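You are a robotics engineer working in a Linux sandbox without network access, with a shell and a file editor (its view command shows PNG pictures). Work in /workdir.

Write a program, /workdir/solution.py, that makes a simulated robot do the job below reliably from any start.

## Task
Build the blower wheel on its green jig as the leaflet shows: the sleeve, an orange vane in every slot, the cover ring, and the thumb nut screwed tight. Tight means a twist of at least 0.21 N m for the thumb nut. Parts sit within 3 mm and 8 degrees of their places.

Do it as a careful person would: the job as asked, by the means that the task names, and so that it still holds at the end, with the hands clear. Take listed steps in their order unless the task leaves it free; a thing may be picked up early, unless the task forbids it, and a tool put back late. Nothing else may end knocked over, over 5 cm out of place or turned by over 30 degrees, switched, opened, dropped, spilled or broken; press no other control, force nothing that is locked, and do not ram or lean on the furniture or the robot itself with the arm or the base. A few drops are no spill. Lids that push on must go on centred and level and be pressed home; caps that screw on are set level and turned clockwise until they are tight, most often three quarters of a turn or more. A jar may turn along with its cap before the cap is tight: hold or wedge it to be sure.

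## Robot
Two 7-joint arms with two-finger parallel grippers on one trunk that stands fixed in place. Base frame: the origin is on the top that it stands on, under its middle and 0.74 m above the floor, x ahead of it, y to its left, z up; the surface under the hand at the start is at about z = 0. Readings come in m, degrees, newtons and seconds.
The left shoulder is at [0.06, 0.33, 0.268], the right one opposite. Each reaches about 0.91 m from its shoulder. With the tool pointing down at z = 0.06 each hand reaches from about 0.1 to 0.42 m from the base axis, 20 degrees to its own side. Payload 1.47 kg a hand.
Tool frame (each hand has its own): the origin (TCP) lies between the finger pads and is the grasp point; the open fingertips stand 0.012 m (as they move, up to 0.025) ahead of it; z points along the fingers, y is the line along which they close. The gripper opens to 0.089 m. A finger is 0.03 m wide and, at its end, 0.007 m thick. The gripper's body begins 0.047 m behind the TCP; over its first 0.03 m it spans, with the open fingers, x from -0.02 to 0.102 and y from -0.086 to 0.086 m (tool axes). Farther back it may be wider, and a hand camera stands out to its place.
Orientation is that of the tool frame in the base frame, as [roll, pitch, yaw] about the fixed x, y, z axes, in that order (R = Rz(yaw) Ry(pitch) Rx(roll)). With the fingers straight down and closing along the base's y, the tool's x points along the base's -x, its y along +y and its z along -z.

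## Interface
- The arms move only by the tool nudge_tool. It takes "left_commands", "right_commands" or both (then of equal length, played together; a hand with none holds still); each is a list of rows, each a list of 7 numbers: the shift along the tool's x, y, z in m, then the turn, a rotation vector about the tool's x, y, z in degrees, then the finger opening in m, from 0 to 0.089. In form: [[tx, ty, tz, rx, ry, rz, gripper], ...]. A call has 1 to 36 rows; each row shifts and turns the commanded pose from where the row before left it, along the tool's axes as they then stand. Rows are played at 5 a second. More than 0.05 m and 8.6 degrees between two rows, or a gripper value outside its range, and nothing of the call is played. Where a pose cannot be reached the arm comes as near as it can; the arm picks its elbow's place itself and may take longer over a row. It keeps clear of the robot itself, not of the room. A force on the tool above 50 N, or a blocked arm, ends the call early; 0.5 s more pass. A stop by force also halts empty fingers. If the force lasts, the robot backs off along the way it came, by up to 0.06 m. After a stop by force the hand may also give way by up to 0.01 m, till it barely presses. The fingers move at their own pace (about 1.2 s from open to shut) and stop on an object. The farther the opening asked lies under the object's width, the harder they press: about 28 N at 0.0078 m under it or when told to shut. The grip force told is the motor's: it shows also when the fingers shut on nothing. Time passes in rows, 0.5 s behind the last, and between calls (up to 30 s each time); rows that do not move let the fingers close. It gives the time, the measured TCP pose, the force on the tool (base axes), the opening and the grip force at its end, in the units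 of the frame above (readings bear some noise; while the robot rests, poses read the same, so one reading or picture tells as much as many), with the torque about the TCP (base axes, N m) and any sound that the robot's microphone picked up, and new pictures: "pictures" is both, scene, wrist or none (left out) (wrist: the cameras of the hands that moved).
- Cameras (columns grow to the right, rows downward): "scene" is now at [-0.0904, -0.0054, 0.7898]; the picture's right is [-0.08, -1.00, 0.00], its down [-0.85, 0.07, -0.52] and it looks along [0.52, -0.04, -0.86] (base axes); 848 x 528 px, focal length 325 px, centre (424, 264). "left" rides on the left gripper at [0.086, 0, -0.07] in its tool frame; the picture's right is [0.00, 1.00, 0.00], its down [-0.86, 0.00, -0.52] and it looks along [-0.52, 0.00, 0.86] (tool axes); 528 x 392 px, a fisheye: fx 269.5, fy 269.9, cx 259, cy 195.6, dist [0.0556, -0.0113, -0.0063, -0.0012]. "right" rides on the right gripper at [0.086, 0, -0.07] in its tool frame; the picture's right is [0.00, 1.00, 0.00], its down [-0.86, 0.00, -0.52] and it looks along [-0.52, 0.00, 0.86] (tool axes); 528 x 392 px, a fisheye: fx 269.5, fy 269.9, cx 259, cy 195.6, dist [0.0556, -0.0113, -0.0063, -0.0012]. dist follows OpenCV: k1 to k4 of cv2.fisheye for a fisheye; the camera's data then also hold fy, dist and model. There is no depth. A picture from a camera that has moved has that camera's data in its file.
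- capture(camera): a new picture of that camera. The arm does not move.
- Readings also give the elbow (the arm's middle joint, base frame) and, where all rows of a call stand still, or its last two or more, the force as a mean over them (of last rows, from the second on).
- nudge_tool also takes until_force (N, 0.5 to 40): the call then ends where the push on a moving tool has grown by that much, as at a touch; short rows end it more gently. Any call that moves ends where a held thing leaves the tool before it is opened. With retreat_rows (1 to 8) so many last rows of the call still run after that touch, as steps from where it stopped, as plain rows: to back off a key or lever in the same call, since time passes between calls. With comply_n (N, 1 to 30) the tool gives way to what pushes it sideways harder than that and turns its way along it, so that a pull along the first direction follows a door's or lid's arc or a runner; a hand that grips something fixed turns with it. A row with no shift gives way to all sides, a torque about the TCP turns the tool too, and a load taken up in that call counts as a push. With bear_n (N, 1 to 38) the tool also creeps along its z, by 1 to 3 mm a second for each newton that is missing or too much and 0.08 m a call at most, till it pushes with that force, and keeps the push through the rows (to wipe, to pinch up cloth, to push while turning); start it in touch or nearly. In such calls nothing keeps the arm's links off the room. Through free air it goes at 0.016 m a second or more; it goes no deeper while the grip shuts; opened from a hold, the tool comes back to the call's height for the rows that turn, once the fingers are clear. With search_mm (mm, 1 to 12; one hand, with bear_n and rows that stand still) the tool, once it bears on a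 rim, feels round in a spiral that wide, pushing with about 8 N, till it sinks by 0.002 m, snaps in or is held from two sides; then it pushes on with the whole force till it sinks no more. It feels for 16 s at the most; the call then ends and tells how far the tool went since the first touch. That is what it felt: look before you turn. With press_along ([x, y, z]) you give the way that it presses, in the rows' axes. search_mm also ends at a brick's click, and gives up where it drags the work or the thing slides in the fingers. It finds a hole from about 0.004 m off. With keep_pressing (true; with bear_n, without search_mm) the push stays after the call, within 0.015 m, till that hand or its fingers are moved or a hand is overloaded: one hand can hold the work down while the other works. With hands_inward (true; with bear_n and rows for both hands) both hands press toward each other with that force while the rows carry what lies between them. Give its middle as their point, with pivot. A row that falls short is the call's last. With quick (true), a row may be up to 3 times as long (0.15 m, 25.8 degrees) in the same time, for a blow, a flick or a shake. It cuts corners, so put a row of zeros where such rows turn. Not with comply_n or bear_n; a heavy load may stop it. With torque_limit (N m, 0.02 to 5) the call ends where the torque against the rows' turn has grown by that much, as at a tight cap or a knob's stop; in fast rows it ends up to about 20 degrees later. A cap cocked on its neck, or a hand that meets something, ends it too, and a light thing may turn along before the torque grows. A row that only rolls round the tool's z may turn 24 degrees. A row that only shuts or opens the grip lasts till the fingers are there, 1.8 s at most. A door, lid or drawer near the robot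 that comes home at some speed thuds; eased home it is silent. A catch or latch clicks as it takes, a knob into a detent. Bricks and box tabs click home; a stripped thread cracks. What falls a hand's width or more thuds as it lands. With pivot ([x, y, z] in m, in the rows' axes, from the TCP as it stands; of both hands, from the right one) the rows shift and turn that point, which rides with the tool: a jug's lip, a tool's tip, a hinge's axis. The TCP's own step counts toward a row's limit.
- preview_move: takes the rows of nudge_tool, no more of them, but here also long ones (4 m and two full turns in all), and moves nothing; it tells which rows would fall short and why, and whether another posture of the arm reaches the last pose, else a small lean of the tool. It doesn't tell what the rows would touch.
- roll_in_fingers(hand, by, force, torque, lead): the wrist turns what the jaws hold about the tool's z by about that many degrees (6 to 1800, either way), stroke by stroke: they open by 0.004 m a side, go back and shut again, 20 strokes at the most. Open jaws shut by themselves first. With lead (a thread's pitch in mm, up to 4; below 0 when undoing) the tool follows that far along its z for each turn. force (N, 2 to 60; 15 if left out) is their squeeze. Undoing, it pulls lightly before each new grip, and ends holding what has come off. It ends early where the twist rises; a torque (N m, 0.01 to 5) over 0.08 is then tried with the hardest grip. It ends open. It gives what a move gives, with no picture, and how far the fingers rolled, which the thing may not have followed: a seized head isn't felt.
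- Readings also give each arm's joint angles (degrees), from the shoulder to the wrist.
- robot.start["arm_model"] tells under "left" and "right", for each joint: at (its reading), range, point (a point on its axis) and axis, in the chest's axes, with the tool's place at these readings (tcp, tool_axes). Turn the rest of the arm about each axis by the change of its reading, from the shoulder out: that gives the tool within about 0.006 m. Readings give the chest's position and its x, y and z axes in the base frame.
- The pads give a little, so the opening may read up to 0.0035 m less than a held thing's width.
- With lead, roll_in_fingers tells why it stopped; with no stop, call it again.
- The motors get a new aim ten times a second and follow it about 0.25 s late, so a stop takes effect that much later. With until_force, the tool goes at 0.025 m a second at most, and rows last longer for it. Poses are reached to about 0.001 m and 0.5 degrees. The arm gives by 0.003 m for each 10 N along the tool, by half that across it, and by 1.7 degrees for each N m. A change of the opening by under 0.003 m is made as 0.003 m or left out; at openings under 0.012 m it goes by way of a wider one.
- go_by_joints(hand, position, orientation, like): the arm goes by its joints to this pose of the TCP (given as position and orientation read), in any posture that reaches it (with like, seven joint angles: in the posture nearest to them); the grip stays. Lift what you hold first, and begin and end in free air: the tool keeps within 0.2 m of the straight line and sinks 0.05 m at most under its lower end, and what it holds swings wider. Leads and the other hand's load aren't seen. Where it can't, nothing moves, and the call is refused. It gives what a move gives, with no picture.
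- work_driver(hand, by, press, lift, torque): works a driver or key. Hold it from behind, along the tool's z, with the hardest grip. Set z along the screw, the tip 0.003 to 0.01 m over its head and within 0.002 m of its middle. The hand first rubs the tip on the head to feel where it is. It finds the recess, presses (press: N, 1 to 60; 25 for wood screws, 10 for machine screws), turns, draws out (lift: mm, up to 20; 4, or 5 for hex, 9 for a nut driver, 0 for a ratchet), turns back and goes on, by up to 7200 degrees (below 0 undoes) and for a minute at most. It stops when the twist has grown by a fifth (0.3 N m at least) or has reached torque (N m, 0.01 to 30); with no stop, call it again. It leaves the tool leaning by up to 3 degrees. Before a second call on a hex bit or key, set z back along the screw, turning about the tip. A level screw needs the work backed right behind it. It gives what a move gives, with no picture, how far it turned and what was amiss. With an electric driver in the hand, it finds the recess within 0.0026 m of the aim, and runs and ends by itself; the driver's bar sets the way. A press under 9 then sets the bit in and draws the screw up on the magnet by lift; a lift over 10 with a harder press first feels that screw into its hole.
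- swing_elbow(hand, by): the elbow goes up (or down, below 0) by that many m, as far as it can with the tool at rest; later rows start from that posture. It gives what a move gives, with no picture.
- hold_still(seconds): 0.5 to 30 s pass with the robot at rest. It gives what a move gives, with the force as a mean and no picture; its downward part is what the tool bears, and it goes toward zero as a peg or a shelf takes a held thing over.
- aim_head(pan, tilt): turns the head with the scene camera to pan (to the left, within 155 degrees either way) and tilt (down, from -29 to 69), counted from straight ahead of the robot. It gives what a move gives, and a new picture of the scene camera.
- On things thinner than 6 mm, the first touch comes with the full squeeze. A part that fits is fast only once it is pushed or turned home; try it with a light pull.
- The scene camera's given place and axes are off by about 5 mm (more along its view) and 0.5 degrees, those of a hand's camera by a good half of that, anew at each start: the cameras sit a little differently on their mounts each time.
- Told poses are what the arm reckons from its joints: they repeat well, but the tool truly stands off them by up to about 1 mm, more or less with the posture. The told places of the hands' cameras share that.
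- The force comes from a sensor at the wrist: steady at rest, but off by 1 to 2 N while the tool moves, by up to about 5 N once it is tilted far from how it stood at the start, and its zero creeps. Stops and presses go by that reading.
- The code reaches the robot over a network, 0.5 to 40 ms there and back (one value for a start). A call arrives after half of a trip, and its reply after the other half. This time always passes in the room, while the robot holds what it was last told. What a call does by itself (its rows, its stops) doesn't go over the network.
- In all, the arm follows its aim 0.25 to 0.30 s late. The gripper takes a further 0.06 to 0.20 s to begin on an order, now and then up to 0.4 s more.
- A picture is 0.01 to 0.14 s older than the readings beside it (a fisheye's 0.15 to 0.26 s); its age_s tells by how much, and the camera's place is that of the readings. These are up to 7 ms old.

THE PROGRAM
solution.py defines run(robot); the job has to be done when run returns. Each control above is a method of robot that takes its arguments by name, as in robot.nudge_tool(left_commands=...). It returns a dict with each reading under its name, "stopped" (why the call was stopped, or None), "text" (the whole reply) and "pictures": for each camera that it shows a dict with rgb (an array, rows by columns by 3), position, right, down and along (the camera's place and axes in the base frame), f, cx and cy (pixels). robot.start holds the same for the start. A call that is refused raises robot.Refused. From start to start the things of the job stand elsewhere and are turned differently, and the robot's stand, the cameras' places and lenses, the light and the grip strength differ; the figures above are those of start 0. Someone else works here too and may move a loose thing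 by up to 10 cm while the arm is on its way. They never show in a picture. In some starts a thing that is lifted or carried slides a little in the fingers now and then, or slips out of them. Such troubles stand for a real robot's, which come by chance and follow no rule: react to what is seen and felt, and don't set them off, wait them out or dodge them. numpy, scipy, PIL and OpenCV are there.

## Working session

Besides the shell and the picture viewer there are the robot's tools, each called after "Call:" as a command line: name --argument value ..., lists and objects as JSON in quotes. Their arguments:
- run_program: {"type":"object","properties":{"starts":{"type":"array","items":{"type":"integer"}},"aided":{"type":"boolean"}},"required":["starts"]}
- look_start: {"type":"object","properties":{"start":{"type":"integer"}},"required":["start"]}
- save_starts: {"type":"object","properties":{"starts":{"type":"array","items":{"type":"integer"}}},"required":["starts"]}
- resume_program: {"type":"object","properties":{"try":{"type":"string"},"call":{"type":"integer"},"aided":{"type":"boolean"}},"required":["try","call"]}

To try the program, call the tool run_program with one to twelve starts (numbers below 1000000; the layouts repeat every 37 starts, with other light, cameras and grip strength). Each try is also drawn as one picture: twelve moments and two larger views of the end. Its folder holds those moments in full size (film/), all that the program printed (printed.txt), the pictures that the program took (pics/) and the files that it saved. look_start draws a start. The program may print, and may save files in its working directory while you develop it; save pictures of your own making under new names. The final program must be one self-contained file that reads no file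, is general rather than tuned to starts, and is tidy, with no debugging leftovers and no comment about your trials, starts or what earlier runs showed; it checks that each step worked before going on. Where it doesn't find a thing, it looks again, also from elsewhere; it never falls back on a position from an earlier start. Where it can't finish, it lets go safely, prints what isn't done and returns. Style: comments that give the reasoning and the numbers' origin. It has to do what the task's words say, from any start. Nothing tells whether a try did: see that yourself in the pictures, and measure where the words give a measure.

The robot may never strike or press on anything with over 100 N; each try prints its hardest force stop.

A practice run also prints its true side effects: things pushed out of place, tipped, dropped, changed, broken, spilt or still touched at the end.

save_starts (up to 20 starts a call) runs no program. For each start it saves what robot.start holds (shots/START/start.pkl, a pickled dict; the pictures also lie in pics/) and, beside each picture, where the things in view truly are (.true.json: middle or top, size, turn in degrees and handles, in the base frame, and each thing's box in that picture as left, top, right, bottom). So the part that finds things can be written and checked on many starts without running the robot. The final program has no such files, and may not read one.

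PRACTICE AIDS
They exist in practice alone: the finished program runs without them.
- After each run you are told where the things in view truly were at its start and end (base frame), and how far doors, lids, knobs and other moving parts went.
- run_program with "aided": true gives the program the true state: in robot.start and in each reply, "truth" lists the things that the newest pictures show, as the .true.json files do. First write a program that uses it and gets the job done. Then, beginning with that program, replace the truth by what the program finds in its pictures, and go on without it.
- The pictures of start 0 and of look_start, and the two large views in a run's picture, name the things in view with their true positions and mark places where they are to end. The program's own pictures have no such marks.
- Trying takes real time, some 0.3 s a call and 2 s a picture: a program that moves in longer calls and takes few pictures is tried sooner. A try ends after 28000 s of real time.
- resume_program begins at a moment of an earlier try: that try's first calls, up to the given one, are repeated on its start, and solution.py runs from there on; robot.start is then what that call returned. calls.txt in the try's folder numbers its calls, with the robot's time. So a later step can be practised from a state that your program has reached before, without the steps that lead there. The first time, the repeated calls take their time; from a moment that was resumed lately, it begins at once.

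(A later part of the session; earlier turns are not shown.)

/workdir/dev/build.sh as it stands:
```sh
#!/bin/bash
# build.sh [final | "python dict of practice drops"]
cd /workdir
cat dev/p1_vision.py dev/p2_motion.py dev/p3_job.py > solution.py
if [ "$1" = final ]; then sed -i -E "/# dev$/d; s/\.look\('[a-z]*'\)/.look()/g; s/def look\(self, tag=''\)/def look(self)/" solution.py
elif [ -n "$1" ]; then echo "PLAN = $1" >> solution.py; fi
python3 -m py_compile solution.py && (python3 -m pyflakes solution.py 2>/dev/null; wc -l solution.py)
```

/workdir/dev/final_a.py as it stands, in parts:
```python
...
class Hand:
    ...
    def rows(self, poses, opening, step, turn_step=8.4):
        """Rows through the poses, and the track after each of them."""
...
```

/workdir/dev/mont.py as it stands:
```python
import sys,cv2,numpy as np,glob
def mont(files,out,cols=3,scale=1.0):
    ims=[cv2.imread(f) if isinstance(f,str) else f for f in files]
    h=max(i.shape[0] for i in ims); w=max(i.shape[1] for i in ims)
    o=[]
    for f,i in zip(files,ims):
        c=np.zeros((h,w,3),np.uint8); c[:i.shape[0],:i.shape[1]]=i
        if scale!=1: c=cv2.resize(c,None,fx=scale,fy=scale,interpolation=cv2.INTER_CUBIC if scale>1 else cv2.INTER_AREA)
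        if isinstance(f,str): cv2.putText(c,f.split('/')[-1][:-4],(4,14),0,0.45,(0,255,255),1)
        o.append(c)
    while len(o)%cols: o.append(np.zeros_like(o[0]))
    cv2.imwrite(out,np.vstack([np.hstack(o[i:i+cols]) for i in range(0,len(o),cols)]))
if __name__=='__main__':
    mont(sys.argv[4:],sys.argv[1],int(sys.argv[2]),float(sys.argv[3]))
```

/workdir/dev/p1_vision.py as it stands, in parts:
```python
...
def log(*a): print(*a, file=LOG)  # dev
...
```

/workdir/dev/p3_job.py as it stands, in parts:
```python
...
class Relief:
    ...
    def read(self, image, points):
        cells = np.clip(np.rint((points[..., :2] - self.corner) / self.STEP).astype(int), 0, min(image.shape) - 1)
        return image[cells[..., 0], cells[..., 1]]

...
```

Call:
run_program --starts '[100,101,102,103,104,105,106,107,108,109]' --aided false

```text
start 100: the program ran to its end; ended at 1126 s after 464 calls; force stops 0; side effects: none; picture: runs/055_start100/film.png
truly, at the start (base frame, m): orange vane middle [0.234, -0.263, 0.027], turned 0.0 degrees; orange vane middle [0.234, -0.301, 0.027], turned 0.0 degrees; orange vane middle [0.234, -0.339, 0.027], turned 0.0 degrees; orange vane middle [0.234, -0.377, 0.027], turned 0.0 degrees; orange vane middle [0.29, -0.263, 0.027], turned 0.0 degrees; orange vane middle [0.29, -0.301, 0.027], turned 0.0 degrees; orange vane middle [0.29, -0.339, 0.027], turned 0.0 degrees; orange vane middle [0.29, -0.377, 0.027], turned 0.0 degrees; orange vane middle [0.346, -0.263, 0.027], turned 0.0 degrees; orange vane middle [0.346, -0.301, 0.027], turned 0.0 degrees; orange vane middle [0.346, -0.339, 0.027], turned 0.0 degrees; orange vane middle [0.346, -0.377, 0.027], turned 0.0 degrees; spacer sleeve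 middle [0.417, -0.31, 0.021], turned -24.0 degrees; cover ring middle [0.268, 0.072, 0.009], turned 74.0 degrees; thumb nut middle [0.409, 0.092, 0.007], turned -60.0 degrees; leaflet middle [0.569, -0.125, 0.133], turned -90.0 degrees
truly, at the end (base frame, m): orange vane middle [0.225, -0.154, 0.046], turned 65.0 degrees; orange vane middle [0.304, -0.075, 0.046], turned 95.0 degrees; orange vane middle [0.325, -0.096, 0.046], turned 65.0 degrees; orange vane middle [0.246, -0.075, 0.046], turned -24.0 degrees; orange vane middle [0.333, -0.125, 0.046], turned 35.0 degrees; orange vane middle [0.304, -0.176, 0.046], turned -25.0 degrees; orange vane middle [0.275, -0.183, 0.046], turned -55.0 degrees; orange vane middle [0.325, -0.154, 0.046], turned 5.0 degrees; orange vane middle [0.246, -0.176, 0.046], turned 95.0 degrees; orange vane middle [0.225, -0.096, 0.046], turned 5.0 degrees; orange vane middle [0.275, -0.067, 0.046], turned 125.0 degrees; orange vane middle [0.217, -0.125, 0.046], turned 35.0 degrees; spacer sleeve middle [0.275, -0.125, 0.046], turned 66.0 degrees; cover ring middle [0.274, -0.125, 0.075], turned 31.0 degrees; thumb nut middle [0.275, -0.125, 0.091], turned -76.0 degrees; wheel disc middle [0.275, -0.125, 0.053], turned -90.0 degrees
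Trouble: it slipped out of the fingers.
Trouble: it slipped out of the fingers.
Trouble: it slipped out of the fingers.
The wheel is built and the thumb nut is tight.

start 101: the program ran to its end; ended at 649 s after 267 calls; force stops 0; side effects: none; picture: runs/055_start101/film.png
truly, at the start (base frame, m): orange vane middle [0.234, -0.313, 0.027], turned 0.0 degrees; orange vane middle [0.234, -0.351, 0.027], turned 0.0 degrees; orange vane middle [0.234, -0.389, 0.027], turned 0.0 degrees; orange vane middle [0.234, -0.427, 0.027], turned 0.0 degrees; orange vane middle [0.29, -0.313, 0.027], turned 0.0 degrees; orange vane middle [0.29, -0.351, 0.027], turned 0.0 degrees; orange vane middle [0.29, -0.389, 0.027], turned 0.0 degrees; orange vane middle [0.29, -0.427, 0.027], turned 0.0 degrees; orange vane middle [0.346, -0.313, 0.027], turned 0.0 degrees; orange vane middle [0.346, -0.351, 0.027], turned 0.0 degrees; orange vane middle [0.346, -0.389, 0.027], turned 0.0 degrees; orange vane middle [0.346, -0.427, 0.027], turned 0.0 degrees; spacer sleeve middle [0.164, -0.279, 0.021], turned -73.0 degrees; cover ring middle [0.342, 0.062, 0.009], turned -77.0 degrees; thumb nut middle [0.413, -0.442, 0.007], turned 122.0 degrees; leaflet middle [0.573, -0.175, 0.133], turned -89.0 degrees
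truly, at the end (base frame, m): orange vane middle [0.326, -0.147, 0.046], turned 63.0 degrees; orange vane middle [0.306, -0.126, 0.046], turned 93.0 degrees; orange vane middle [0.226, -0.144, 0.046], turned 3.0 degrees; orange vane middle [0.244, -0.225, 0.046], turned 93.0 degrees; orange vane middle [0.273, -0.233, 0.046], turned -57.0 degrees; orange vane middle [0.302, -0.226, 0.046], turned -27.0 degrees; orange vane middle [0.325, -0.206, 0.046], turned 3.0 degrees; orange vane middle [0.333, -0.177, 0.046], turned 33.0 degrees; orange vane middle [0.277, -0.117, 0.046], turned 123.0 degrees; orange vane middle [0.247, -0.124, 0.046], turned -27.0 degrees; orange vane middle [0.217, -0.173, 0.046], turned 33.0 degrees; orange vane middle [0.224, -0.203, 0.046], turned 63.0 degrees; spacer sleeve middle [0.275, -0.175, 0.046], turned -54.0 degrees; cover ring middle [0.275, -0.176, 0.075], turned -92.0 degrees; thumb nut middle [0.275, -0.175, 0.091], turned 160.0 degrees; wheel disc middle [0.275, -0.175, 0.053], turned -92.0 degrees
The wheel is built and the thumb nut is tight.

start 102: the program ran to its end; ended at 671 s after 269 calls; force stops 0; side effects: none; picture: runs/055_start102/film.png
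truly, at the start (base frame, m): orange vane middle [0.184, -0.313, 0.027], turned 0.0 degrees; orange vane middle [0.184, -0.351, 0.027], turned 0.0 degrees; orange vane middle [0.184, -0.389, 0.027], turned 0.0 degrees; orange vane middle [0.184, -0.427, 0.027], turned 0.0 degrees; orange vane middle [0.24, -0.313, 0.027], turned 0.0 degrees; orange vane middle [0.24, -0.351, 0.027], turned 0.0 degrees; orange vane middle [0.24, -0.389, 0.027], turned 0.0 degrees; orange vane middle [0.24, -0.427, 0.027], turned 0.0 degrees; orange vane middle [0.296, -0.313, 0.027], turned 0.0 degrees; orange vane middle [0.296, -0.351, 0.027], turned 0.0 degrees; orange vane middle [0.296, -0.389, 0.027], turned 0.0 degrees; orange vane middle [0.296, -0.427, 0.027], turned 0.0 degrees; spacer sleeve middle [0.121, -0.011, 0.021], turned -94.0 degrees; cover ring middle [0.296, 0.039, 0.009], turned 155.0 degrees; thumb nut middle [0.296, -0.483, 0.007], turned -56.0 degrees; leaflet middle [0.522, -0.197, 0.133], turned -92.0 degrees
truly, at the end (base frame, m): orange vane middle [0.167, -0.172, 0.046], turned 32.0 degrees; orange vane middle [0.174, -0.202, 0.046], turned 63.0 degrees; orange vane middle [0.194, -0.224, 0.046], turned 92.0 degrees; orange vane middle [0.223, -0.233, 0.046], turned -57.0 degrees; orange vane middle [0.256, -0.126, 0.046], turned 93.0 degrees; orange vane middle [0.227, -0.117, 0.046], turned 123.0 degrees; orange vane middle [0.198, -0.124, 0.046], turned -27.0 degrees; orange vane middle [0.176, -0.144, 0.046], turned 3.0 degrees; orange vane middle [0.252, -0.226, 0.046], turned -27.0 degrees; orange vane middle [0.274, -0.206, 0.046], turned 2.0 degrees; orange vane middle [0.283, -0.177, 0.046], turned 33.0 degrees; orange vane middle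 [0.277, -0.148, 0.046], turned 62.0 degrees; spacer sleeve middle [0.225, -0.175, 0.046], turned -99.0 degrees; cover ring middle [0.225, -0.175, 0.075], turned 149.0 degrees; thumb nut middle [0.225, -0.175, 0.091], turned 62.0 degrees; wheel disc middle [0.225, -0.175, 0.053], turned -92.0 degrees
The wheel is built and the thumb nut is tight.

start 103: the program ran to its end; ended at 679 s after 283 calls; force stops 0; side effects: none; picture: runs/055_start103/film.png
truly, at the start (base frame, m): orange vane middle [0.234, -0.263, 0.027], turned 0.0 degrees; orange vane middle [0.234, -0.301, 0.027], turned 0.0 degrees; orange vane middle [0.234, -0.339, 0.027], turned 0.0 degrees; orange vane middle [0.234, -0.377, 0.027], turned 0.0 degrees; orange vane middle [0.29, -0.263, 0.027], turned 0.0 degrees; orange vane middle [0.29, -0.301, 0.027], turned 0.0 degrees; orange vane middle [0.29, -0.339, 0.027], turned 0.0 degrees; orange vane middle [0.29, -0.377, 0.027], turned 0.0 degrees; orange vane middle [0.346, -0.263, 0.027], turned 0.0 degrees; orange vane middle [0.346, -0.301, 0.027], turned 0.0 degrees; orange vane middle [0.346, -0.339, 0.027], turned 0.0 degrees; orange vane middle [0.346, -0.377, 0.027], turned 0.0 degrees; spacer sleeve middle [0.129, 0.103, 0.021], turned -41.0 degrees; cover ring middle [0.303, 0.129, 0.009], turned 176.0 degrees; thumb nut middle [0.466, -0.385, 0.007], turned 120.0 degrees; leaflet middle [0.543, -0.119, 0.133], turned -80.0 degrees
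truly, at the end (base frame, m): orange vane middle [0.225, -0.153, 0.046], turned 65.0 degrees; orange vane middle [0.304, -0.076, 0.046], turned 95.0 degrees; orange vane middle [0.325, -0.097, 0.046], turned 64.0 degrees; orange vane middle [0.246, -0.075, 0.046], turned -25.0 degrees; orange vane middle [0.333, -0.126, 0.046], turned 34.0 degrees; orange vane middle [0.303, -0.176, 0.046], turned -26.0 degrees; orange vane middle [0.274, -0.183, 0.046], turned -56.0 degrees; orange vane middle [0.325, -0.155, 0.046], turned 5.0 degrees; orange vane middle [0.245, -0.175, 0.046], turned 95.0 degrees; orange vane middle [0.225, -0.096, 0.046], turned 4.0 degrees; orange vane middle [0.275, -0.067, 0.046], turned 125.0 degrees; orange vane middle [0.217, -0.124, 0.046], turned 35.0 degrees; spacer sleeve middle [0.275, -0.126, 0.046], turned -69.0 degrees; cover ring middle [0.274, -0.125, 0.075], turned 151.0 degrees; thumb nut middle [0.275, -0.125, 0.091], turned -130.0 degrees; wheel disc middle [0.275, -0.125, 0.053], turned -90.0 degrees
The wheel is built and the thumb nut is tight.

start 104: the program ran to its end; ended at 1060 s after 434 calls; force stops 0; side effects: none; picture: runs/055_start104/film.png
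truly, at the start (base frame, m): orange vane middle [0.234, -0.313, 0.027], turned 0.0 degrees; orange vane middle [0.234, -0.351, 0.027], turned 0.0 degrees; orange vane middle [0.234, -0.389, 0.027], turned 0.0 degrees; orange vane middle [0.234, -0.427, 0.027], turned 0.0 degrees; orange vane middle [0.29, -0.313, 0.027], turned 0.0 degrees; orange vane middle [0.29, -0.351, 0.027], turned 0.0 degrees; orange vane middle [0.29, -0.389, 0.027], turned 0.0 degrees; orange vane middle [0.29, -0.427, 0.027], turned 0.0 degrees; orange vane middle [0.346, -0.313, 0.027], turned 0.0 degrees; orange vane middle [0.346, -0.351, 0.027], turned 0.0 degrees; orange vane middle [0.346, -0.389, 0.027], turned 0.0 degrees; orange vane middle [0.346, -0.427, 0.027], turned 0.0 degrees; spacer sleeve middle [0.411, -0.019, 0.021], turned 20.0 degrees; cover ring middle [0.304, 0.066, 0.009], turned -92.0 degrees; thumb nut middle [0.123, -0.183, 0.007], turned 29.0 degrees; leaflet middle [0.574, -0.189, 0.133], turned -88.0 degrees
truly, at the end (base frame, m): orange vane middle [0.326, -0.146, 0.046], turned 65.0 degrees; orange vane middle [0.305, -0.125, 0.046], turned 95.0 degrees; orange vane middle [0.225, -0.146, 0.046], turned 4.0 degrees; orange vane middle [0.246, -0.225, 0.046], turned 94.0 degrees; orange vane middle [0.275, -0.233, 0.046], turned -55.0 degrees; orange vane middle [0.304, -0.225, 0.046], turned -25.0 degrees; orange vane middle [0.325, -0.205, 0.046], turned 5.0 degrees; orange vane middle [0.333, -0.176, 0.046], turned 34.0 degrees; orange vane middle [0.276, -0.117, 0.046], turned 125.0 degrees; orange vane middle [0.247, -0.126, 0.046], turned -25.0 degrees; orange vane middle [0.217, -0.175, 0.046], turned 35.0 degrees; orange vane middle [0.225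, -0.204, 0.046], turned 64.0 degrees; spacer sleeve middle [0.275, -0.175, 0.046], turned 14.0 degrees; cover ring middle [0.276, -0.175, 0.075], turned -91.0 degrees; thumb nut middle [0.275, -0.175, 0.091], turned -50.0 degrees; wheel disc middle [0.275, -0.175, 0.053], turned -90.0 degrees
Trouble: a vane does not go into its slot.
Trouble: it slipped out of the fingers.
The wheel is built and the thumb nut is tight.

start 105: the program ran to its end; ended at 1675 s after 714 calls; force stops 0; side effects: none; picture: runs/055_start105/film.png
truly, at the start (base frame, m): orange vane middle [0.234, -0.363, 0.027], turned 0.0 degrees; orange vane middle [0.234, -0.401, 0.027], turned 0.0 degrees; orange vane middle [0.234, -0.439, 0.027], turned 0.0 degrees; orange vane middle [0.234, -0.477, 0.027], turned 0.0 degrees; orange vane middle [0.29, -0.363, 0.027], turned 0.0 degrees; orange vane middle [0.29, -0.401, 0.027], turned 0.0 degrees; orange vane middle [0.29, -0.439, 0.027], turned 0.0 degrees; orange vane middle [0.29, -0.477, 0.027], turned 0.0 degrees; orange vane middle [0.346, -0.363, 0.027], turned 0.0 degrees; orange vane middle [0.346, -0.401, 0.027], turned 0.0 degrees; orange vane middle [0.346, -0.439, 0.027], turned 0.0 degrees; orange vane middle [0.346, -0.477, 0.027], turned 0.0 degrees; spacer sleeve middle [0.387, -0.402, 0.021], turned 109.0 degrees; cover ring middle [0.336, -0.002, 0.009], turned 168.0 degrees; thumb nut middle [0.409, -0.327, 0.007], turned 110.0 degrees; leaflet middle [0.57, -0.187, 0.133], turned -88.0 degrees
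truly, at the end (base frame, m): orange vane middle [0.325, -0.196, 0.046], turned 66.0 degrees; orange vane middle [0.247, -0.276, 0.046], turned -85.0 degrees; orange vane middle [0.217, -0.226, 0.046], turned 36.0 degrees; orange vane middle [0.326, -0.254, 0.046], turned 5.0 degrees; orange vane middle [0.275, -0.283, 0.046], turned -55.0 degrees; orange vane middle [0.305, -0.275, 0.046], turned -24.0 degrees; orange vane middle [0.333, -0.225, 0.046], turned 36.0 degrees; orange vane middle [0.275, -0.167, 0.046], turned 126.0 degrees; orange vane middle [0.304, -0.174, 0.046], turned 96.0 degrees; orange vane middle [0.246, -0.175, 0.046], turned -24.0 degrees; orange vane middle [0.225, -0.197, 0.046], turned 5.0 degrees; orange vane middle [0.225, -0.254, 0.046], turned 65.0 degrees; spacer sleeve middle [0.275, -0.225, 0.046], turned 141.0 degrees; cover ring middle [0.275, -0.225, 0.075], turned 147.0 degrees; thumb nut middle [0.275, -0.225, 0.091], turned 64.0 degrees; wheel disc middle [0.275, -0.225, 0.053], turned -89.0 degrees
Trouble: a vane does not go into its slot.
Trouble: a move was cut short (the arm fell short).
Trouble: a move was cut short (the arm fell short).
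Trouble: a move was cut short (the arm fell short).
Trouble: a move was cut short (the arm fell short).
The wheel is built and the thumb nut is tight.

start 106: the program ran to its end; ended at 688 s after 282 calls; force stops 0; side effects: none; picture: runs/055_start106/film.png
truly, at the start (base frame, m): orange vane middle [0.234, -0.313, 0.027], turned 0.0 degrees; orange vane middle [0.234, -0.351, 0.027], turned 0.0 degrees; orange vane middle [0.234, -0.389, 0.027], turned 0.0 degrees; orange vane middle [0.234, -0.427, 0.027], turned 0.0 degrees; orange vane middle [0.29, -0.313, 0.027], turned 0.0 degrees; orange vane middle [0.29, -0.351, 0.027], turned 0.0 degrees; orange vane middle [0.29, -0.389, 0.027], turned 0.0 degrees; orange vane middle [0.29, -0.427, 0.027], turned 0.0 degrees; orange vane middle [0.346, -0.313, 0.027], turned 0.0 degrees; orange vane middle [0.346, -0.351, 0.027], turned 0.0 degrees; orange vane middle [0.346, -0.389, 0.027], turned 0.0 degrees; orange vane middle [0.346, -0.427, 0.027], turned 0.0 degrees; spacer sleeve middle [0.403, -0.354, 0.021], turned -162.0 degrees; cover ring middle [0.304, 0.011, 0.009], turned 108.0 degrees; thumb nut middle [0.249, -0.487, 0.007], turned 121.0 degrees; leaflet middle [0.54, -0.159, 0.133], turned -89.0 degrees
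truly, at the end (base frame, m): orange vane middle [0.324, -0.145, 0.046], turned 65.0 degrees; orange vane middle [0.303, -0.125, 0.046], turned 95.0 degrees; orange vane middle [0.224, -0.146, 0.046], turned 5.0 degrees; orange vane middle [0.246, -0.225, 0.046], turned 95.0 degrees; orange vane middle [0.275, -0.233, 0.046], turned -55.0 degrees; orange vane middle [0.304, -0.225, 0.046], turned -25.0 degrees; orange vane middle [0.325, -0.204, 0.046], turned 5.0 degrees; orange vane middle [0.333, -0.175, 0.046], turned 35.0 degrees; orange vane middle [0.275, -0.117, 0.046], turned 125.0 degrees; orange vane middle [0.245, -0.125, 0.046], turned -25.0 degrees; orange vane middle [0.217, -0.175, 0.046], turned 35.0 degrees; orange vane middle [0.225, -0.204, 0.046], turned 65.0 degrees; spacer sleeve middle [0.275, -0.175, 0.046], turned 39.0 degrees; cover ring middle [0.275, -0.175, 0.075], turned 31.0 degrees; thumb nut middle [0.275, -0.175, 0.091], turned -121.0 degrees; wheel disc middle [0.275, -0.175, 0.053], turned -90.0 degrees
The wheel is built and the thumb nut is tight.

start 107: the program ran to its end; ended at 674 s after 277 calls; force stops 0; side effects: none; picture: runs/055_start107/film.png
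truly, at the start (base frame, m): orange vane middle [0.234, -0.313, 0.027], turned 0.0 degrees; orange vane middle [0.234, -0.351, 0.027], turned 0.0 degrees; orange vane middle [0.234, -0.389, 0.027], turned 0.0 degrees; orange vane middle [0.234, -0.427, 0.027], turned 0.0 degrees; orange vane middle [0.29, -0.313, 0.027], turned 0.0 degrees; orange vane middle [0.29, -0.351, 0.027], turned 0.0 degrees; orange vane middle [0.29, -0.389, 0.027], turned 0.0 degrees; orange vane middle [0.29, -0.427, 0.027], turned 0.0 degrees; orange vane middle [0.346, -0.313, 0.027], turned 0.0 degrees; orange vane middle [0.346, -0.351, 0.027], turned 0.0 degrees; orange vane middle [0.346, -0.389, 0.027], turned 0.0 degrees; orange vane middle [0.346, -0.427, 0.027], turned 0.0 degrees; spacer sleeve middle [0.41, -0.125, 0.021], turned -94.0 degrees; cover ring middle [0.351, 0.038, 0.009], turned 104.0 degrees; thumb nut middle [0.405, -0.187, 0.007], turned 35.0 degrees; wheel disc middle [0.275, -0.175, 0.053], turned -90.0 degrees
truly, at the end (base frame, m): orange vane middle [0.325, -0.146, 0.046], turned 65.0 degrees; orange vane middle [0.303, -0.125, 0.046], turned 95.0 degrees; orange vane middle [0.225, -0.146, 0.046], turned 5.0 degrees; orange vane middle [0.246, -0.226, 0.046], turned 95.0 degrees; orange vane middle [0.275, -0.233, 0.046], turned -55.0 degrees; orange vane middle [0.304, -0.225, 0.046], turned -25.0 degrees; orange vane middle [0.325, -0.204, 0.046], turned 5.0 degrees; orange vane middle [0.333, -0.175, 0.046], turned 36.0 degrees; orange vane middle [0.274, -0.118, 0.046], turned 125.0 degrees; orange vane middle [0.246, -0.125, 0.046], turned -25.0 degrees; orange vane middle [0.217, -0.175, 0.046], turned 36.0 degrees; orange vane middle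 [0.225, -0.204, 0.046], turned 66.0 degrees; spacer sleeve middle [0.275, -0.175, 0.046], turned -104.0 degrees; cover ring middle [0.275, -0.175, 0.075], turned 151.0 degrees; thumb nut middle [0.275, -0.175, 0.091], turned 35.0 degrees; wheel disc middle [0.275, -0.175, 0.053], turned -90.0 degrees
The wheel is built and the thumb nut is tight.

start 108: the program ran to its end; ended at 665 s after 271 calls; force stops 0; side effects: none; picture: runs/055_start108/film.png
truly, at the start (base frame, m): orange vane middle [0.234, -0.313, 0.027], turned 0.0 degrees; orange vane middle [0.234, -0.351, 0.027], turned 0.0 degrees; orange vane middle [0.234, -0.389, 0.027], turned 0.0 degrees; orange vane middle [0.234, -0.427, 0.027], turned 0.0 degrees; orange vane middle [0.29, -0.313, 0.027], turned 0.0 degrees; orange vane middle [0.29, -0.351, 0.027], turned 0.0 degrees; orange vane middle [0.29, -0.389, 0.027], turned 0.0 degrees; orange vane middle [0.29, -0.427, 0.027], turned 0.0 degrees; orange vane middle [0.346, -0.313, 0.027], turned 0.0 degrees; orange vane middle [0.346, -0.351, 0.027], turned 0.0 degrees; orange vane middle [0.346, -0.389, 0.027], turned 0.0 degrees; orange vane middle [0.346, -0.427, 0.027], turned 0.0 degrees; spacer sleeve middle [0.172, -0.192, 0.021], turned -2.0 degrees; cover ring middle [0.378, 0.005, 0.009], turned 170.0 degrees; thumb nut middle [0.429, -0.125, 0.007], turned 69.0 degrees; leaflet middle [0.581, -0.169, 0.133], turned -90.0 degrees
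truly, at the end (base frame, m): orange vane middle [0.326, -0.148, 0.046], turned 62.0 degrees; orange vane middle [0.306, -0.126, 0.046], turned 92.0 degrees; orange vane middle [0.226, -0.144, 0.046], turned 2.0 degrees; orange vane middle [0.244, -0.224, 0.046], turned 93.0 degrees; orange vane middle [0.272, -0.233, 0.046], turned -58.0 degrees; orange vane middle [0.301, -0.226, 0.046], turned -28.0 degrees; orange vane middle [0.324, -0.206, 0.046], turned 2.0 degrees; orange vane middle [0.333, -0.178, 0.046], turned 32.0 degrees; orange vane middle [0.277, -0.117, 0.046], turned 123.0 degrees; orange vane middle [0.248, -0.123, 0.046], turned -28.0 degrees; orange vane middle [0.217, -0.172, 0.046], turned 33.0 degrees; orange vane middle [0.223, -0.202, 0.046], turned 63.0 degrees; spacer sleeve middle [0.275, -0.175, 0.046], turned -81.0 degrees; cover ring middle [0.274, -0.175, 0.075], turned 148.0 degrees; thumb nut middle [0.275, -0.175, 0.091], turned 18.0 degrees; wheel disc middle [0.275, -0.175, 0.053], turned -92.0 degrees
The wheel is built and the thumb nut is tight.

start 109: the program ran to its end; ended at 687 s after 281 calls; force stops 0; side effects: none; picture: runs/055_start109/film.png
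truly, at the start (base frame, m): orange vane middle [0.234, -0.313, 0.027], turned 0.0 degrees; orange vane middle [0.234, -0.351, 0.027], turned 0.0 degrees; orange vane middle [0.234, -0.389, 0.027], turned 0.0 degrees; orange vane middle [0.234, -0.427, 0.027], turned 0.0 degrees; orange vane middle [0.29, -0.313, 0.027], turned 0.0 degrees; orange vane middle [0.29, -0.351, 0.027], turned 0.0 degrees; orange vane middle [0.29, -0.389, 0.027], turned 0.0 degrees; orange vane middle [0.29, -0.427, 0.027], turned 0.0 degrees; orange vane middle [0.346, -0.313, 0.027], turned 0.0 degrees; orange vane middle [0.346, -0.351, 0.027], turned 0.0 degrees; orange vane middle [0.346, -0.389, 0.027], turned 0.0 degrees; orange vane middle [0.346, -0.427, 0.027], turned 0.0 degrees; spacer sleeve middle [0.429, -0.265, 0.021], turned 7.0 degrees; cover ring middle [0.32, 0.013, 0.009], turned 93.0 degrees; thumb nut middle [0.138, -0.129, 0.007], turned 131.0 degrees; leaflet middle [0.563, -0.199, 0.133], turned -90.0 degrees
truly, at the end (base frame, m): orange vane middle [0.325, -0.146, 0.046], turned 65.0 degrees; orange vane middle [0.304, -0.125, 0.046], turned 95.0 degrees; orange vane middle [0.224, -0.146, 0.046], turned 5.0 degrees; orange vane middle [0.246, -0.225, 0.046], turned 95.0 degrees; orange vane middle [0.275, -0.233, 0.046], turned -55.0 degrees; orange vane middle [0.304, -0.225, 0.046], turned -25.0 degrees; orange vane middle [0.325, -0.204, 0.046], turned 5.0 degrees; orange vane middle [0.333, -0.175, 0.046], turned 35.0 degrees; orange vane middle [0.275, -0.117, 0.046], turned 125.0 degrees; orange vane middle [0.246, -0.125, 0.046], turned -25.0 degrees; orange vane middle [0.217, -0.175, 0.046], turned 35.0 degrees; orange vane middle [0.225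, -0.204, 0.046], turned 65.0 degrees; spacer sleeve middle [0.274, -0.175, 0.046], turned -47.0 degrees; cover ring middle [0.275, -0.175, 0.075], turned 30.0 degrees; thumb nut middle [0.275, -0.175, 0.091], turned 38.0 degrees; wheel disc middle [0.275, -0.175, 0.053], turned -90.0 degrees
The wheel is built and the thumb nut is tight.
```

```bash
cd /workdir; md5sum solution.py dev/final_a.py; ls runs/055_start105 | head; head -5 runs/055_start105/calls.txt | cut -c1-260; for s in 100 101 102 103 104 105 106 107 108 109; do echo "== $s"; grep -i roll_in runs/055_start$s/calls.txt | cut -c1-260; done
```

```text
bd102bbeb4477b61f7b19a24775ab777  solution.py
bd102bbeb4477b61f7b19a24775ab777  dev/final_a.py
calls.txt
film
film.png
pics
printed.txt
solution.py
1 1.0 s nudge_tool
2 6.9 s nudge_tool
3 6.9 s capture
4 12.7 s nudge_tool
5 14.7 s nudge_tool
== 100
452 1018.6 s roll_in_fingers
460 1113.5 s roll_in_fingers
== 101
255 540.6 s roll_in_fingers
263 636.0 s roll_in_fingers
== 102
257 560.8 s roll_in_fingers
265 658.1 s roll_in_fingers
== 103
271 571.7 s roll_in_fingers
279 666.5 s roll_in_fingers
== 104
422 950.4 s roll_in_fingers
430 1047.4 s roll_in_fingers
== 105
702 1570.5 s roll_in_fingers
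710 1663.5 s roll_in_fingers
== 106
270 580.8 s roll_in_fingers
278 675.3 s roll_in_fingers
== 107
257 543.9 s roll_in_fingers
265 628.8 s roll_in_fingers
273 664.4 s roll_in_fingers
== 108
259 556.7 s roll_in_fingers
267 651.8 s roll_in_fingers
== 109
269 581.3 s roll_in_fingers
277 674.9 s roll_in_fingers
```

View /workdir/runs/055_start105/film.png

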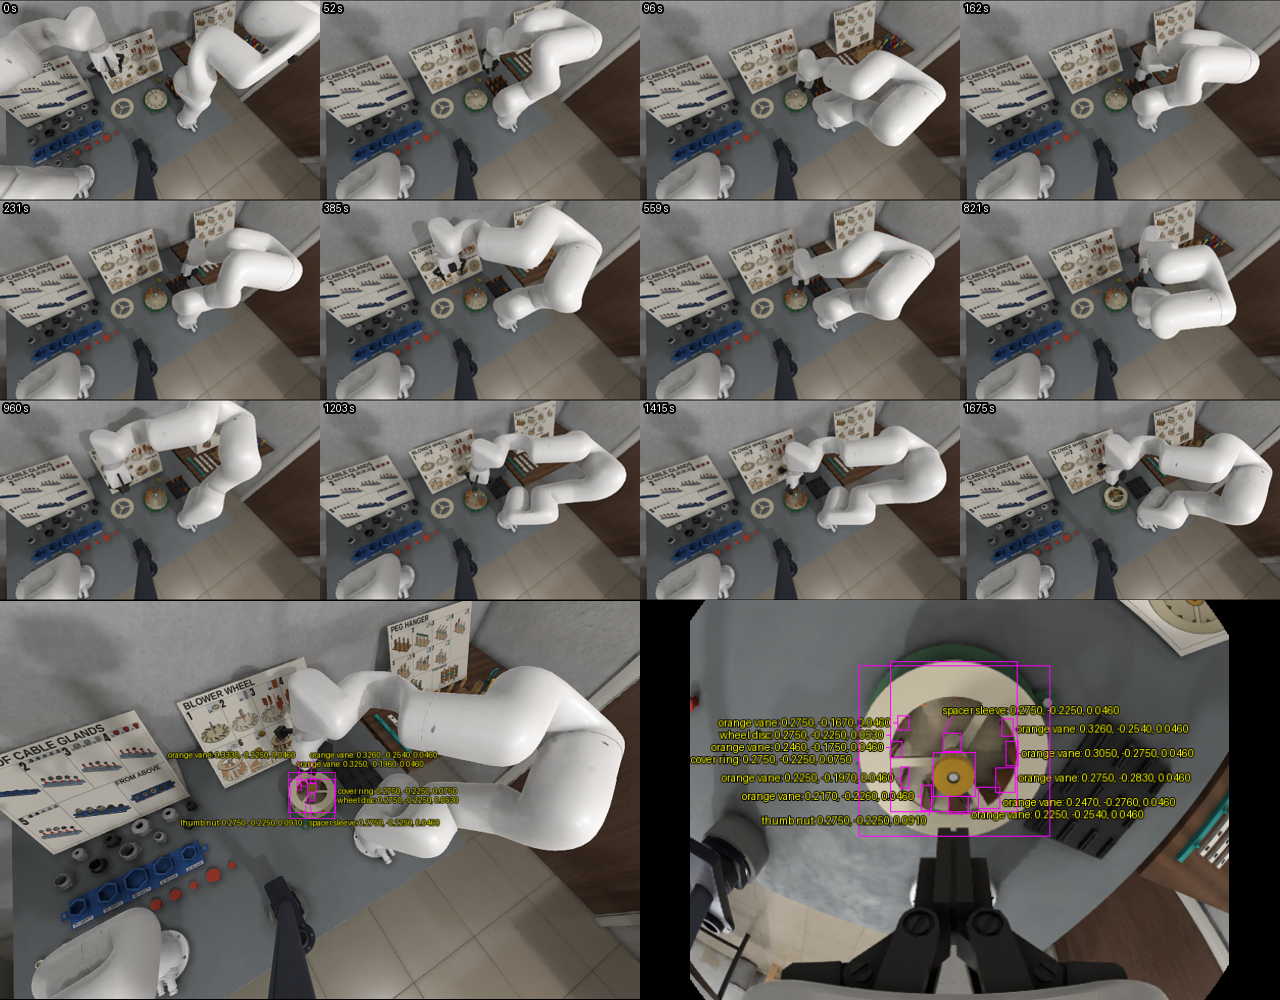

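```bash
cd /workdir; for s in 58 70; do echo "== $s"; grep -E "corner|VANE|left|searched|sunk|TROUBLE a vane" runs/053_start$s/log.txt | grep -v " t=" | grep -B18 "TROUBLE a vane" | sed -E 's/ +/ /g' | cut -c1-150; done; for s in 104 105; do echo $s; ls runs/055_start$s/pics/*_right.png | sed -E 's/.*\/([0-9]+)_.*/\1/' | sort -n | tr '\n' ' ' | cut -c1-420; echo; done; cat runs/055_start105/pics/010_right.json 2>/dev/null | head -c 400
```

```text
== 58
 corner [-0.0003 0.0137] [-0.34 0. 51.8 ] slot [ 1.13 0.52 -12.98] turn -0.06 [-0.29 0.76 0. ] 0.49 1
 VANE 3 lean 0
 left 3.82
 searched [-1.51 0.49 -3.02]
 sunk [-0.0007 0.0129] [-1.59 0.43 -3.02]
 corner [-0.0002 0.0143] [-0.34 0. 51.8 ] slot [ 1.12 0.27 -13.65] turn 0.27 [-0.08 0.67 0. ] 0.49 1
 VANE 3 lean 0
 left 2.35
 searched [ 2.6 1.68 -1.55]
 sunk [-0.001 0.0129] [ 2.57 1.9 -1.55]
 corner [-0.0006 0.015 ] [-0.34 0. 51.8 ] slot [ 1.45 0.65 -14.3 ] turn -0.02 [-0.53 0.95 0. ] 0.46 1
 VANE 3 lean 0
 left 0.7
 sunk [-0.0004 0.0137] [-0.59 -0.37 -0.8 ]
 corner [-0.0001 0.0152] [-0.34 0. 51.8 ] slot [ 1.3 0.03 -14.47] turn 0.01 [-0.57 0.73 0. ] 0.45 1
 VANE 3 lean 0
 left 0.53
 sunk [-0.0004 0.0141] [ 0.42 -0.11 -0.73]
TROUBLE a vane does not go into its slot
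== 70
 VANE 6 lean 0
 left 4.48
 searched [ 0.77 -0.31 -3.48]
 sunk [0.0003 0.0131] [ 0.91 -0.33 -3.48]
 corner [-0.0001 0.0113] [-0.58 -0. 52.3 ] slot [ 0.22 0.62 -11.05] turn 0.18 [-0.01 -0.43 0. ] 0.51 1
 VANE 6 lean 0
 left 4.85
 searched [ 0.42 -1.52 -3.65]
 sunk [0.0004 0.0129] [ 0.5 -1.46 -3.65]
 corner [0.0001 0.0123] [-0.58 -0. 52.3 ] slot [ 0.11 0.07 -12.1 ] turn -0.24 [-0.3 -0.62 0. ] 0.49 1
 VANE 6 lean 0
 left 2.5
 searched [ 3.58 0.06 -1.8 ]
 sunk [-0.0005 0.013 ] [ 3.66 0.11 -1.8 ]
 corner [-0.0005 0.0131] [-0.58 -0. 52.3 ] slot [ 0.67 0.61 -12.94] turn -0.39 [ 0.15 -0.45 0. ] 0.52 1
 VANE 6 lean 0
 left 0.36
 sunk [-0.0005 0.0129] [ 0.38 -0.36 -0.36]
TROUBLE a vane does not go into its slot
104
000 008 011 013 016 018 021 023 028 033 038 056 062 074 078 090 097 108 114 125 130 141 147 158 163 174 180 183 189 192 198 201 207 218 221 224 227 230 234 236 238 240 243 247 250 263 266 269 273 276 279 281 283 285 289 292 295 310 313 317 344 349 359 363 374 378 389 393 403 409 415 418 421 424 428 432 440 449 452 456 460 

105
000 008 011 013 016 018 021 023 028 033 038 055 060 072 078 090 095 107 113 125 130 142 146 157 163 174 180 183 188 192 197 200 206 217 220 223 227 230 233 235 238 240 243 246 249 265 268 272 300 306 309 314 317 331 335 338 341 344 347 349 351 353 357 360 363 379 382 385 412 425 428 431 434 437 440 442 444 446 449 453 456 471 474 477 504 510 519 523 533 538 549 553 563 567 572 574 576 579 583 586 613 616 619 634 637 
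```

```bash
cd /workdir; python3 - <<'E'
import sys,cv2,glob; sys.path.insert(0,'dev')
from mont import mont
ims=[]
for s,ns in ((104,(163,174,180,183,189,207)),(105,(163,174,180,183,188,206))):
    for n in ns:
        im=cv2.imread(f'runs/055_start{s}/pics/{n:03d}_right.png')[110:330,170:350]
        im=cv2.resize(im,None,fx=1.3,fy=1.3,interpolation=cv2.INTER_CUBIC); cv2.putText(im,f'{s}:{n}',(3,13),0,0.45,(0,255,255),1); ims.append(im)
mont(ims,'/tmp/m.png',6)
E
```

```text
(no output)
```

View /tmp/m.png

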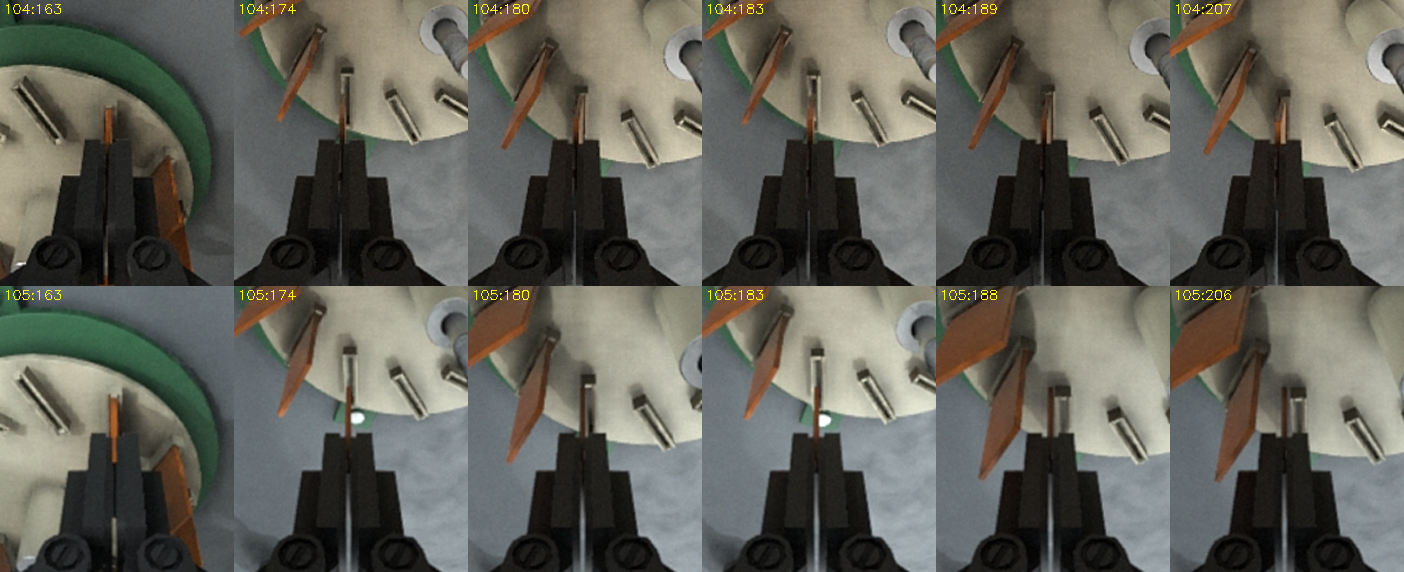

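```bash
cd /workdir; cat > /tmp/slid.py <<'E'
import glob,re
n=lambda s:[float(x) for x in re.findall(r'-?\d+\.?\d*(?:e-?\d+)?',s)]
tot=0; rows=[]
for f in sorted(glob.glob('/workdir/runs/0[2-5]*_start*/log.txt')):
    if int(f.split('/')[-2][:3])<24: continue
    cur=None
    def end(res):
        global cur,tot
        if cur:
            tot+=1
            if cur['z']>0.003 or cur['tries']>1 or res!='ok': rows.append((round(cur['z']*1000,1),cur['tries'],res,f.split('/')[-2].replace('_start',':'),cur.get('k'),cur.get('lean')))
        cur=None
    L=open(f).read().split('\n')
    for i,l in enumerate(L):
        t=l.split()
        if not t: continue
        if t[0]=='corner' and t[1]!='None':
            z=n(l)[1]
            if cur is None: cur=dict(z=z,tries=0)
            cur['tries']+=1
        elif t[0]=='VANE' and cur: cur['k'],cur['lean']=t[1],t[3]
        elif t[0]=='TROUBLE': end(l[8:30])
        elif t[0]=='sunk' and cur and i+1<len(L) and re.search(r'op=0\.01[0-9]',L[i+1]): end('ok')
print(tot)
for r in sorted(rows): print(*r,end=' | ')
E
python3 /tmp/slid.py
```

```text
828
-7.9 2 ok 037:4 11 0 | -1.4 1 dev 042:55 11 0 | -1.2 1 dev 053:66 11 0 | -1.1 1 dev 051:48 1 0 | -1.0 1 dev 042:59 10 0 | -1.0 2 ok 041:40 8 14 | -1.0 2 ok 044:44 5 0 | -0.8 1 dev 051:60 1 0 | -0.8 1 dev 051:68 1 0 | -0.8 1 dev 053:66 9 0 | -0.8 2 ok 051:58 5 0 | -0.7 2 ok 044:47 1 0 | -0.6 1 dev 053:68 1 8 | -0.4 1 dev 042:38 10 0 | -0.4 2 ok 041:39 5 0 | -0.2 1 dev 051:68 10 0 | -0.2 2 ok 037:4 4 0 | -0.1 1 dev 042:52 9 0 | -0.1 1 dev 044:59 10 0 | -0.1 4 ok 051:68 6 0 | -0.0 1 dev 044:52 9 0 | 0.0 1 dev 051:63 10 0 | 0.0 2 a move was cut short ( 051:68 6 0 | -0.0 2 ok 033:29 11 0 | 0.1 1 dev 042:43 11 0 | 0.1 2 ok 037:1 7 0 | 0.2 1 dev 044:46 9 0 | 0.3 2 ok 042:48 10 0 | 0.3 4 a vane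 does not go int 051:68 6 0 | 0.4 1 dev 053:58 0 0 | 0.4 1 dev 053:68 10 0 | 0.4 1 dev 053:70 3 0 | 0.5 1 dev 042:57 11 0 | 0.5 2 ok 051:65 0 0 | 0.6 1 dev 051:58 0 0 | 1.0 2 ok 051:58 1 0 | 1.0 2 ok 053:58 3 0 | 1.2 2 ok 041:49 10 0 | 1.3 1 dev 044:50 9 0 | 1.4 1 dev 053:69 10 0 | 1.5 2 ok 033:30 8 0 | 1.7 2 ok 041:51 3 8 | 1.8 2 ok 051:58 2 0 | 2.5 1 dev 051:63 11 0 | 2.6 2 ok 051:58 3 8 | 3.4 1 ok 053:71 11 0 | 3.7 1 ok 036:34 6 0 | 3.7 1 ok 036:6 10 0 | 3.7 1 ok 053:70 3 0 | 4.5 1 ok 051:56 1 0 | 8.2 1 dev 044:44 9 0 | 8.8 1 ok 053:69 5 8 | 12.1 1 ok 051:63 2 0 | 12.1 1 ok 053:69 9 0 | 12.7 4 a vane does not go int 053:70 6 0 | 13.7 4 a vane does not go int 053:58 3 0 | 22.6 1 ok 037:10 9 0 | 
```

```bash
cd /workdir; dev/build.sh
```

```text
1924 solution.py
```

Call:
run_program --starts '[104,105]' --aided true

```text
start 104: the program ran to its end; ended at 662 s after 277 calls; force stops 0; side effects: none; picture: runs/056_start104/film.png
truly, at the start (base frame, m): orange vane middle [0.234, -0.313, 0.027], turned 0.0 degrees; orange vane middle [0.234, -0.351, 0.027], turned 0.0 degrees; orange vane middle [0.234, -0.389, 0.027], turned 0.0 degrees; orange vane middle [0.234, -0.427, 0.027], turned 0.0 degrees; orange vane middle [0.29, -0.313, 0.027], turned 0.0 degrees; orange vane middle [0.29, -0.351, 0.027], turned 0.0 degrees; orange vane middle [0.29, -0.389, 0.027], turned 0.0 degrees; orange vane middle [0.29, -0.427, 0.027], turned 0.0 degrees; orange vane middle [0.346, -0.313, 0.027], turned 0.0 degrees; orange vane middle [0.346, -0.351, 0.027], turned 0.0 degrees; orange vane middle [0.346, -0.389, 0.027], turned 0.0 degrees; orange vane middle [0.346, -0.427, 0.027], turned 0.0 degrees; spacer sleeve middle [0.411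, -0.019, 0.021], turned 20.0 degrees; cover ring middle [0.304, 0.066, 0.009], turned -92.0 degrees; thumb nut middle [0.123, -0.183, 0.007], turned 29.0 degrees; leaflet middle [0.574, -0.189, 0.133], turned -88.0 degrees
truly, at the end (base frame, m): orange vane middle [0.325, -0.145, 0.046], turned 67.0 degrees; orange vane middle [0.302, -0.124, 0.046], turned 96.0 degrees; orange vane middle [0.224, -0.147, 0.046], turned 6.0 degrees; orange vane middle [0.247, -0.226, 0.046], turned 97.0 degrees; orange vane middle [0.276, -0.233, 0.046], turned -53.0 degrees; orange vane middle [0.305, -0.225, 0.046], turned -24.0 degrees; orange vane middle [0.326, -0.203, 0.046], turned 6.0 degrees; orange vane middle [0.333, -0.174, 0.046], turned 36.0 degrees; orange vane middle [0.274, -0.117, 0.046], turned 126.0 degrees; orange vane middle [0.245, -0.125, 0.046], turned -24.0 degrees; orange vane middle [0.217, -0.176, 0.046], turned 37.0 degrees; orange vane middle [0.226, -0.205, 0.046], turned 66.0 degrees; spacer sleeve middle [0.275, -0.175, 0.046], turned 14.0 degrees; cover ring middle [0.275, -0.176, 0.075], turned -89.0 degrees; thumb nut middle [0.275, -0.175, 0.091], turned -48.0 degrees; wheel disc middle [0.275, -0.175, 0.053], turned -89.0 degrees
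The wheel is built and the thumb nut is tight.

start 105: the program ran to its end; ended at 681 s after 278 calls; force stops 0; side effects: none; picture: runs/056_start105/film.png
truly, at the start (base frame, m): orange vane middle [0.234, -0.363, 0.027], turned 0.0 degrees; orange vane middle [0.234, -0.401, 0.027], turned 0.0 degrees; orange vane middle [0.234, -0.439, 0.027], turned 0.0 degrees; orange vane middle [0.234, -0.477, 0.027], turned 0.0 degrees; orange vane middle [0.29, -0.363, 0.027], turned 0.0 degrees; orange vane middle [0.29, -0.401, 0.027], turned 0.0 degrees; orange vane middle [0.29, -0.439, 0.027], turned 0.0 degrees; orange vane middle [0.29, -0.477, 0.027], turned 0.0 degrees; orange vane middle [0.346, -0.363, 0.027], turned 0.0 degrees; orange vane middle [0.346, -0.401, 0.027], turned 0.0 degrees; orange vane middle [0.346, -0.439, 0.027], turned 0.0 degrees; orange vane middle [0.346, -0.477, 0.027], turned 0.0 degrees; spacer sleeve middle [0.387, -0.402, 0.021], turned 109.0 degrees; cover ring middle [0.336, -0.002, 0.009], turned 168.0 degrees; thumb nut middle [0.409, -0.327, 0.007], turned 110.0 degrees; leaflet middle [0.57, -0.187, 0.133], turned -88.0 degrees
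truly, at the end (base frame, m): orange vane middle [0.326, -0.197, 0.046], turned 64.0 degrees; orange vane middle [0.248, -0.174, 0.046], turned -26.0 degrees; orange vane middle [0.217, -0.224, 0.046], turned 33.0 degrees; orange vane middle [0.325, -0.255, 0.046], turned 4.0 degrees; orange vane middle [0.274, -0.283, 0.046], turned -56.0 degrees; orange vane middle [0.303, -0.276, 0.046], turned -26.0 degrees; orange vane middle [0.333, -0.226, 0.046], turned 34.0 degrees; orange vane middle [0.276, -0.167, 0.046], turned 123.0 degrees; orange vane middle [0.305, -0.175, 0.046], turned 94.0 degrees; orange vane middle [0.225, -0.195, 0.046], turned 4.0 degrees; orange vane middle [0.224, -0.253, 0.046], turned 63.0 degrees; orange vane middle [0.245, -0.274, 0.046], turned 94.0 degrees; spacer sleeve middle [0.275, -0.225, 0.046], turned 147.0 degrees; cover ring middle [0.276, -0.225, 0.075], turned 146.0 degrees; thumb nut middle [0.275, -0.225, 0.091], turned 62.0 degrees; wheel disc middle [0.275, -0.225, 0.053], turned -91.0 degrees
The wheel is built and the thumb nut is tight.
```

```bash
cd /workdir; cp dev/final_a.py solution.py; python3 dev/rep.py 056 | cut -c1-900
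```

```text
104: L-0.0 v v v6s v v v7s v6s v v6s v v v L12.1s <spokes -2.8 [([275.0, -174.0, 76.0], -93.0, 0)]> <spokes -0.4 [([275.0, -175.0, 76.0], -91.0, 0)]> [h2.1,0.2 fit0.8] L8.7 <top 104.4> <rolled None 1100.0 0.32> <top 100.4> <rolled the twist at the wrist rose to the torque asked for 1055.0 0.32> <top 97.2> <DONE> 
105: L-0.1 v v6s v v5s v6s v v v v7s v6s v5s v L-0.0 <spokes 3.7 [([276.0, -225.0, 76.0], 150.0, 0)]> <spokes -0.3 [([276.0, -225.0, 76.0], 146.0, 0)]> L7.1 <top 105.1> <rolled None 1110.0 0.32> <top 101.0> <rolled the twist at the wrist rose to the torque asked for 1077.0 0.32> <top 97.5> <DONE> 
```

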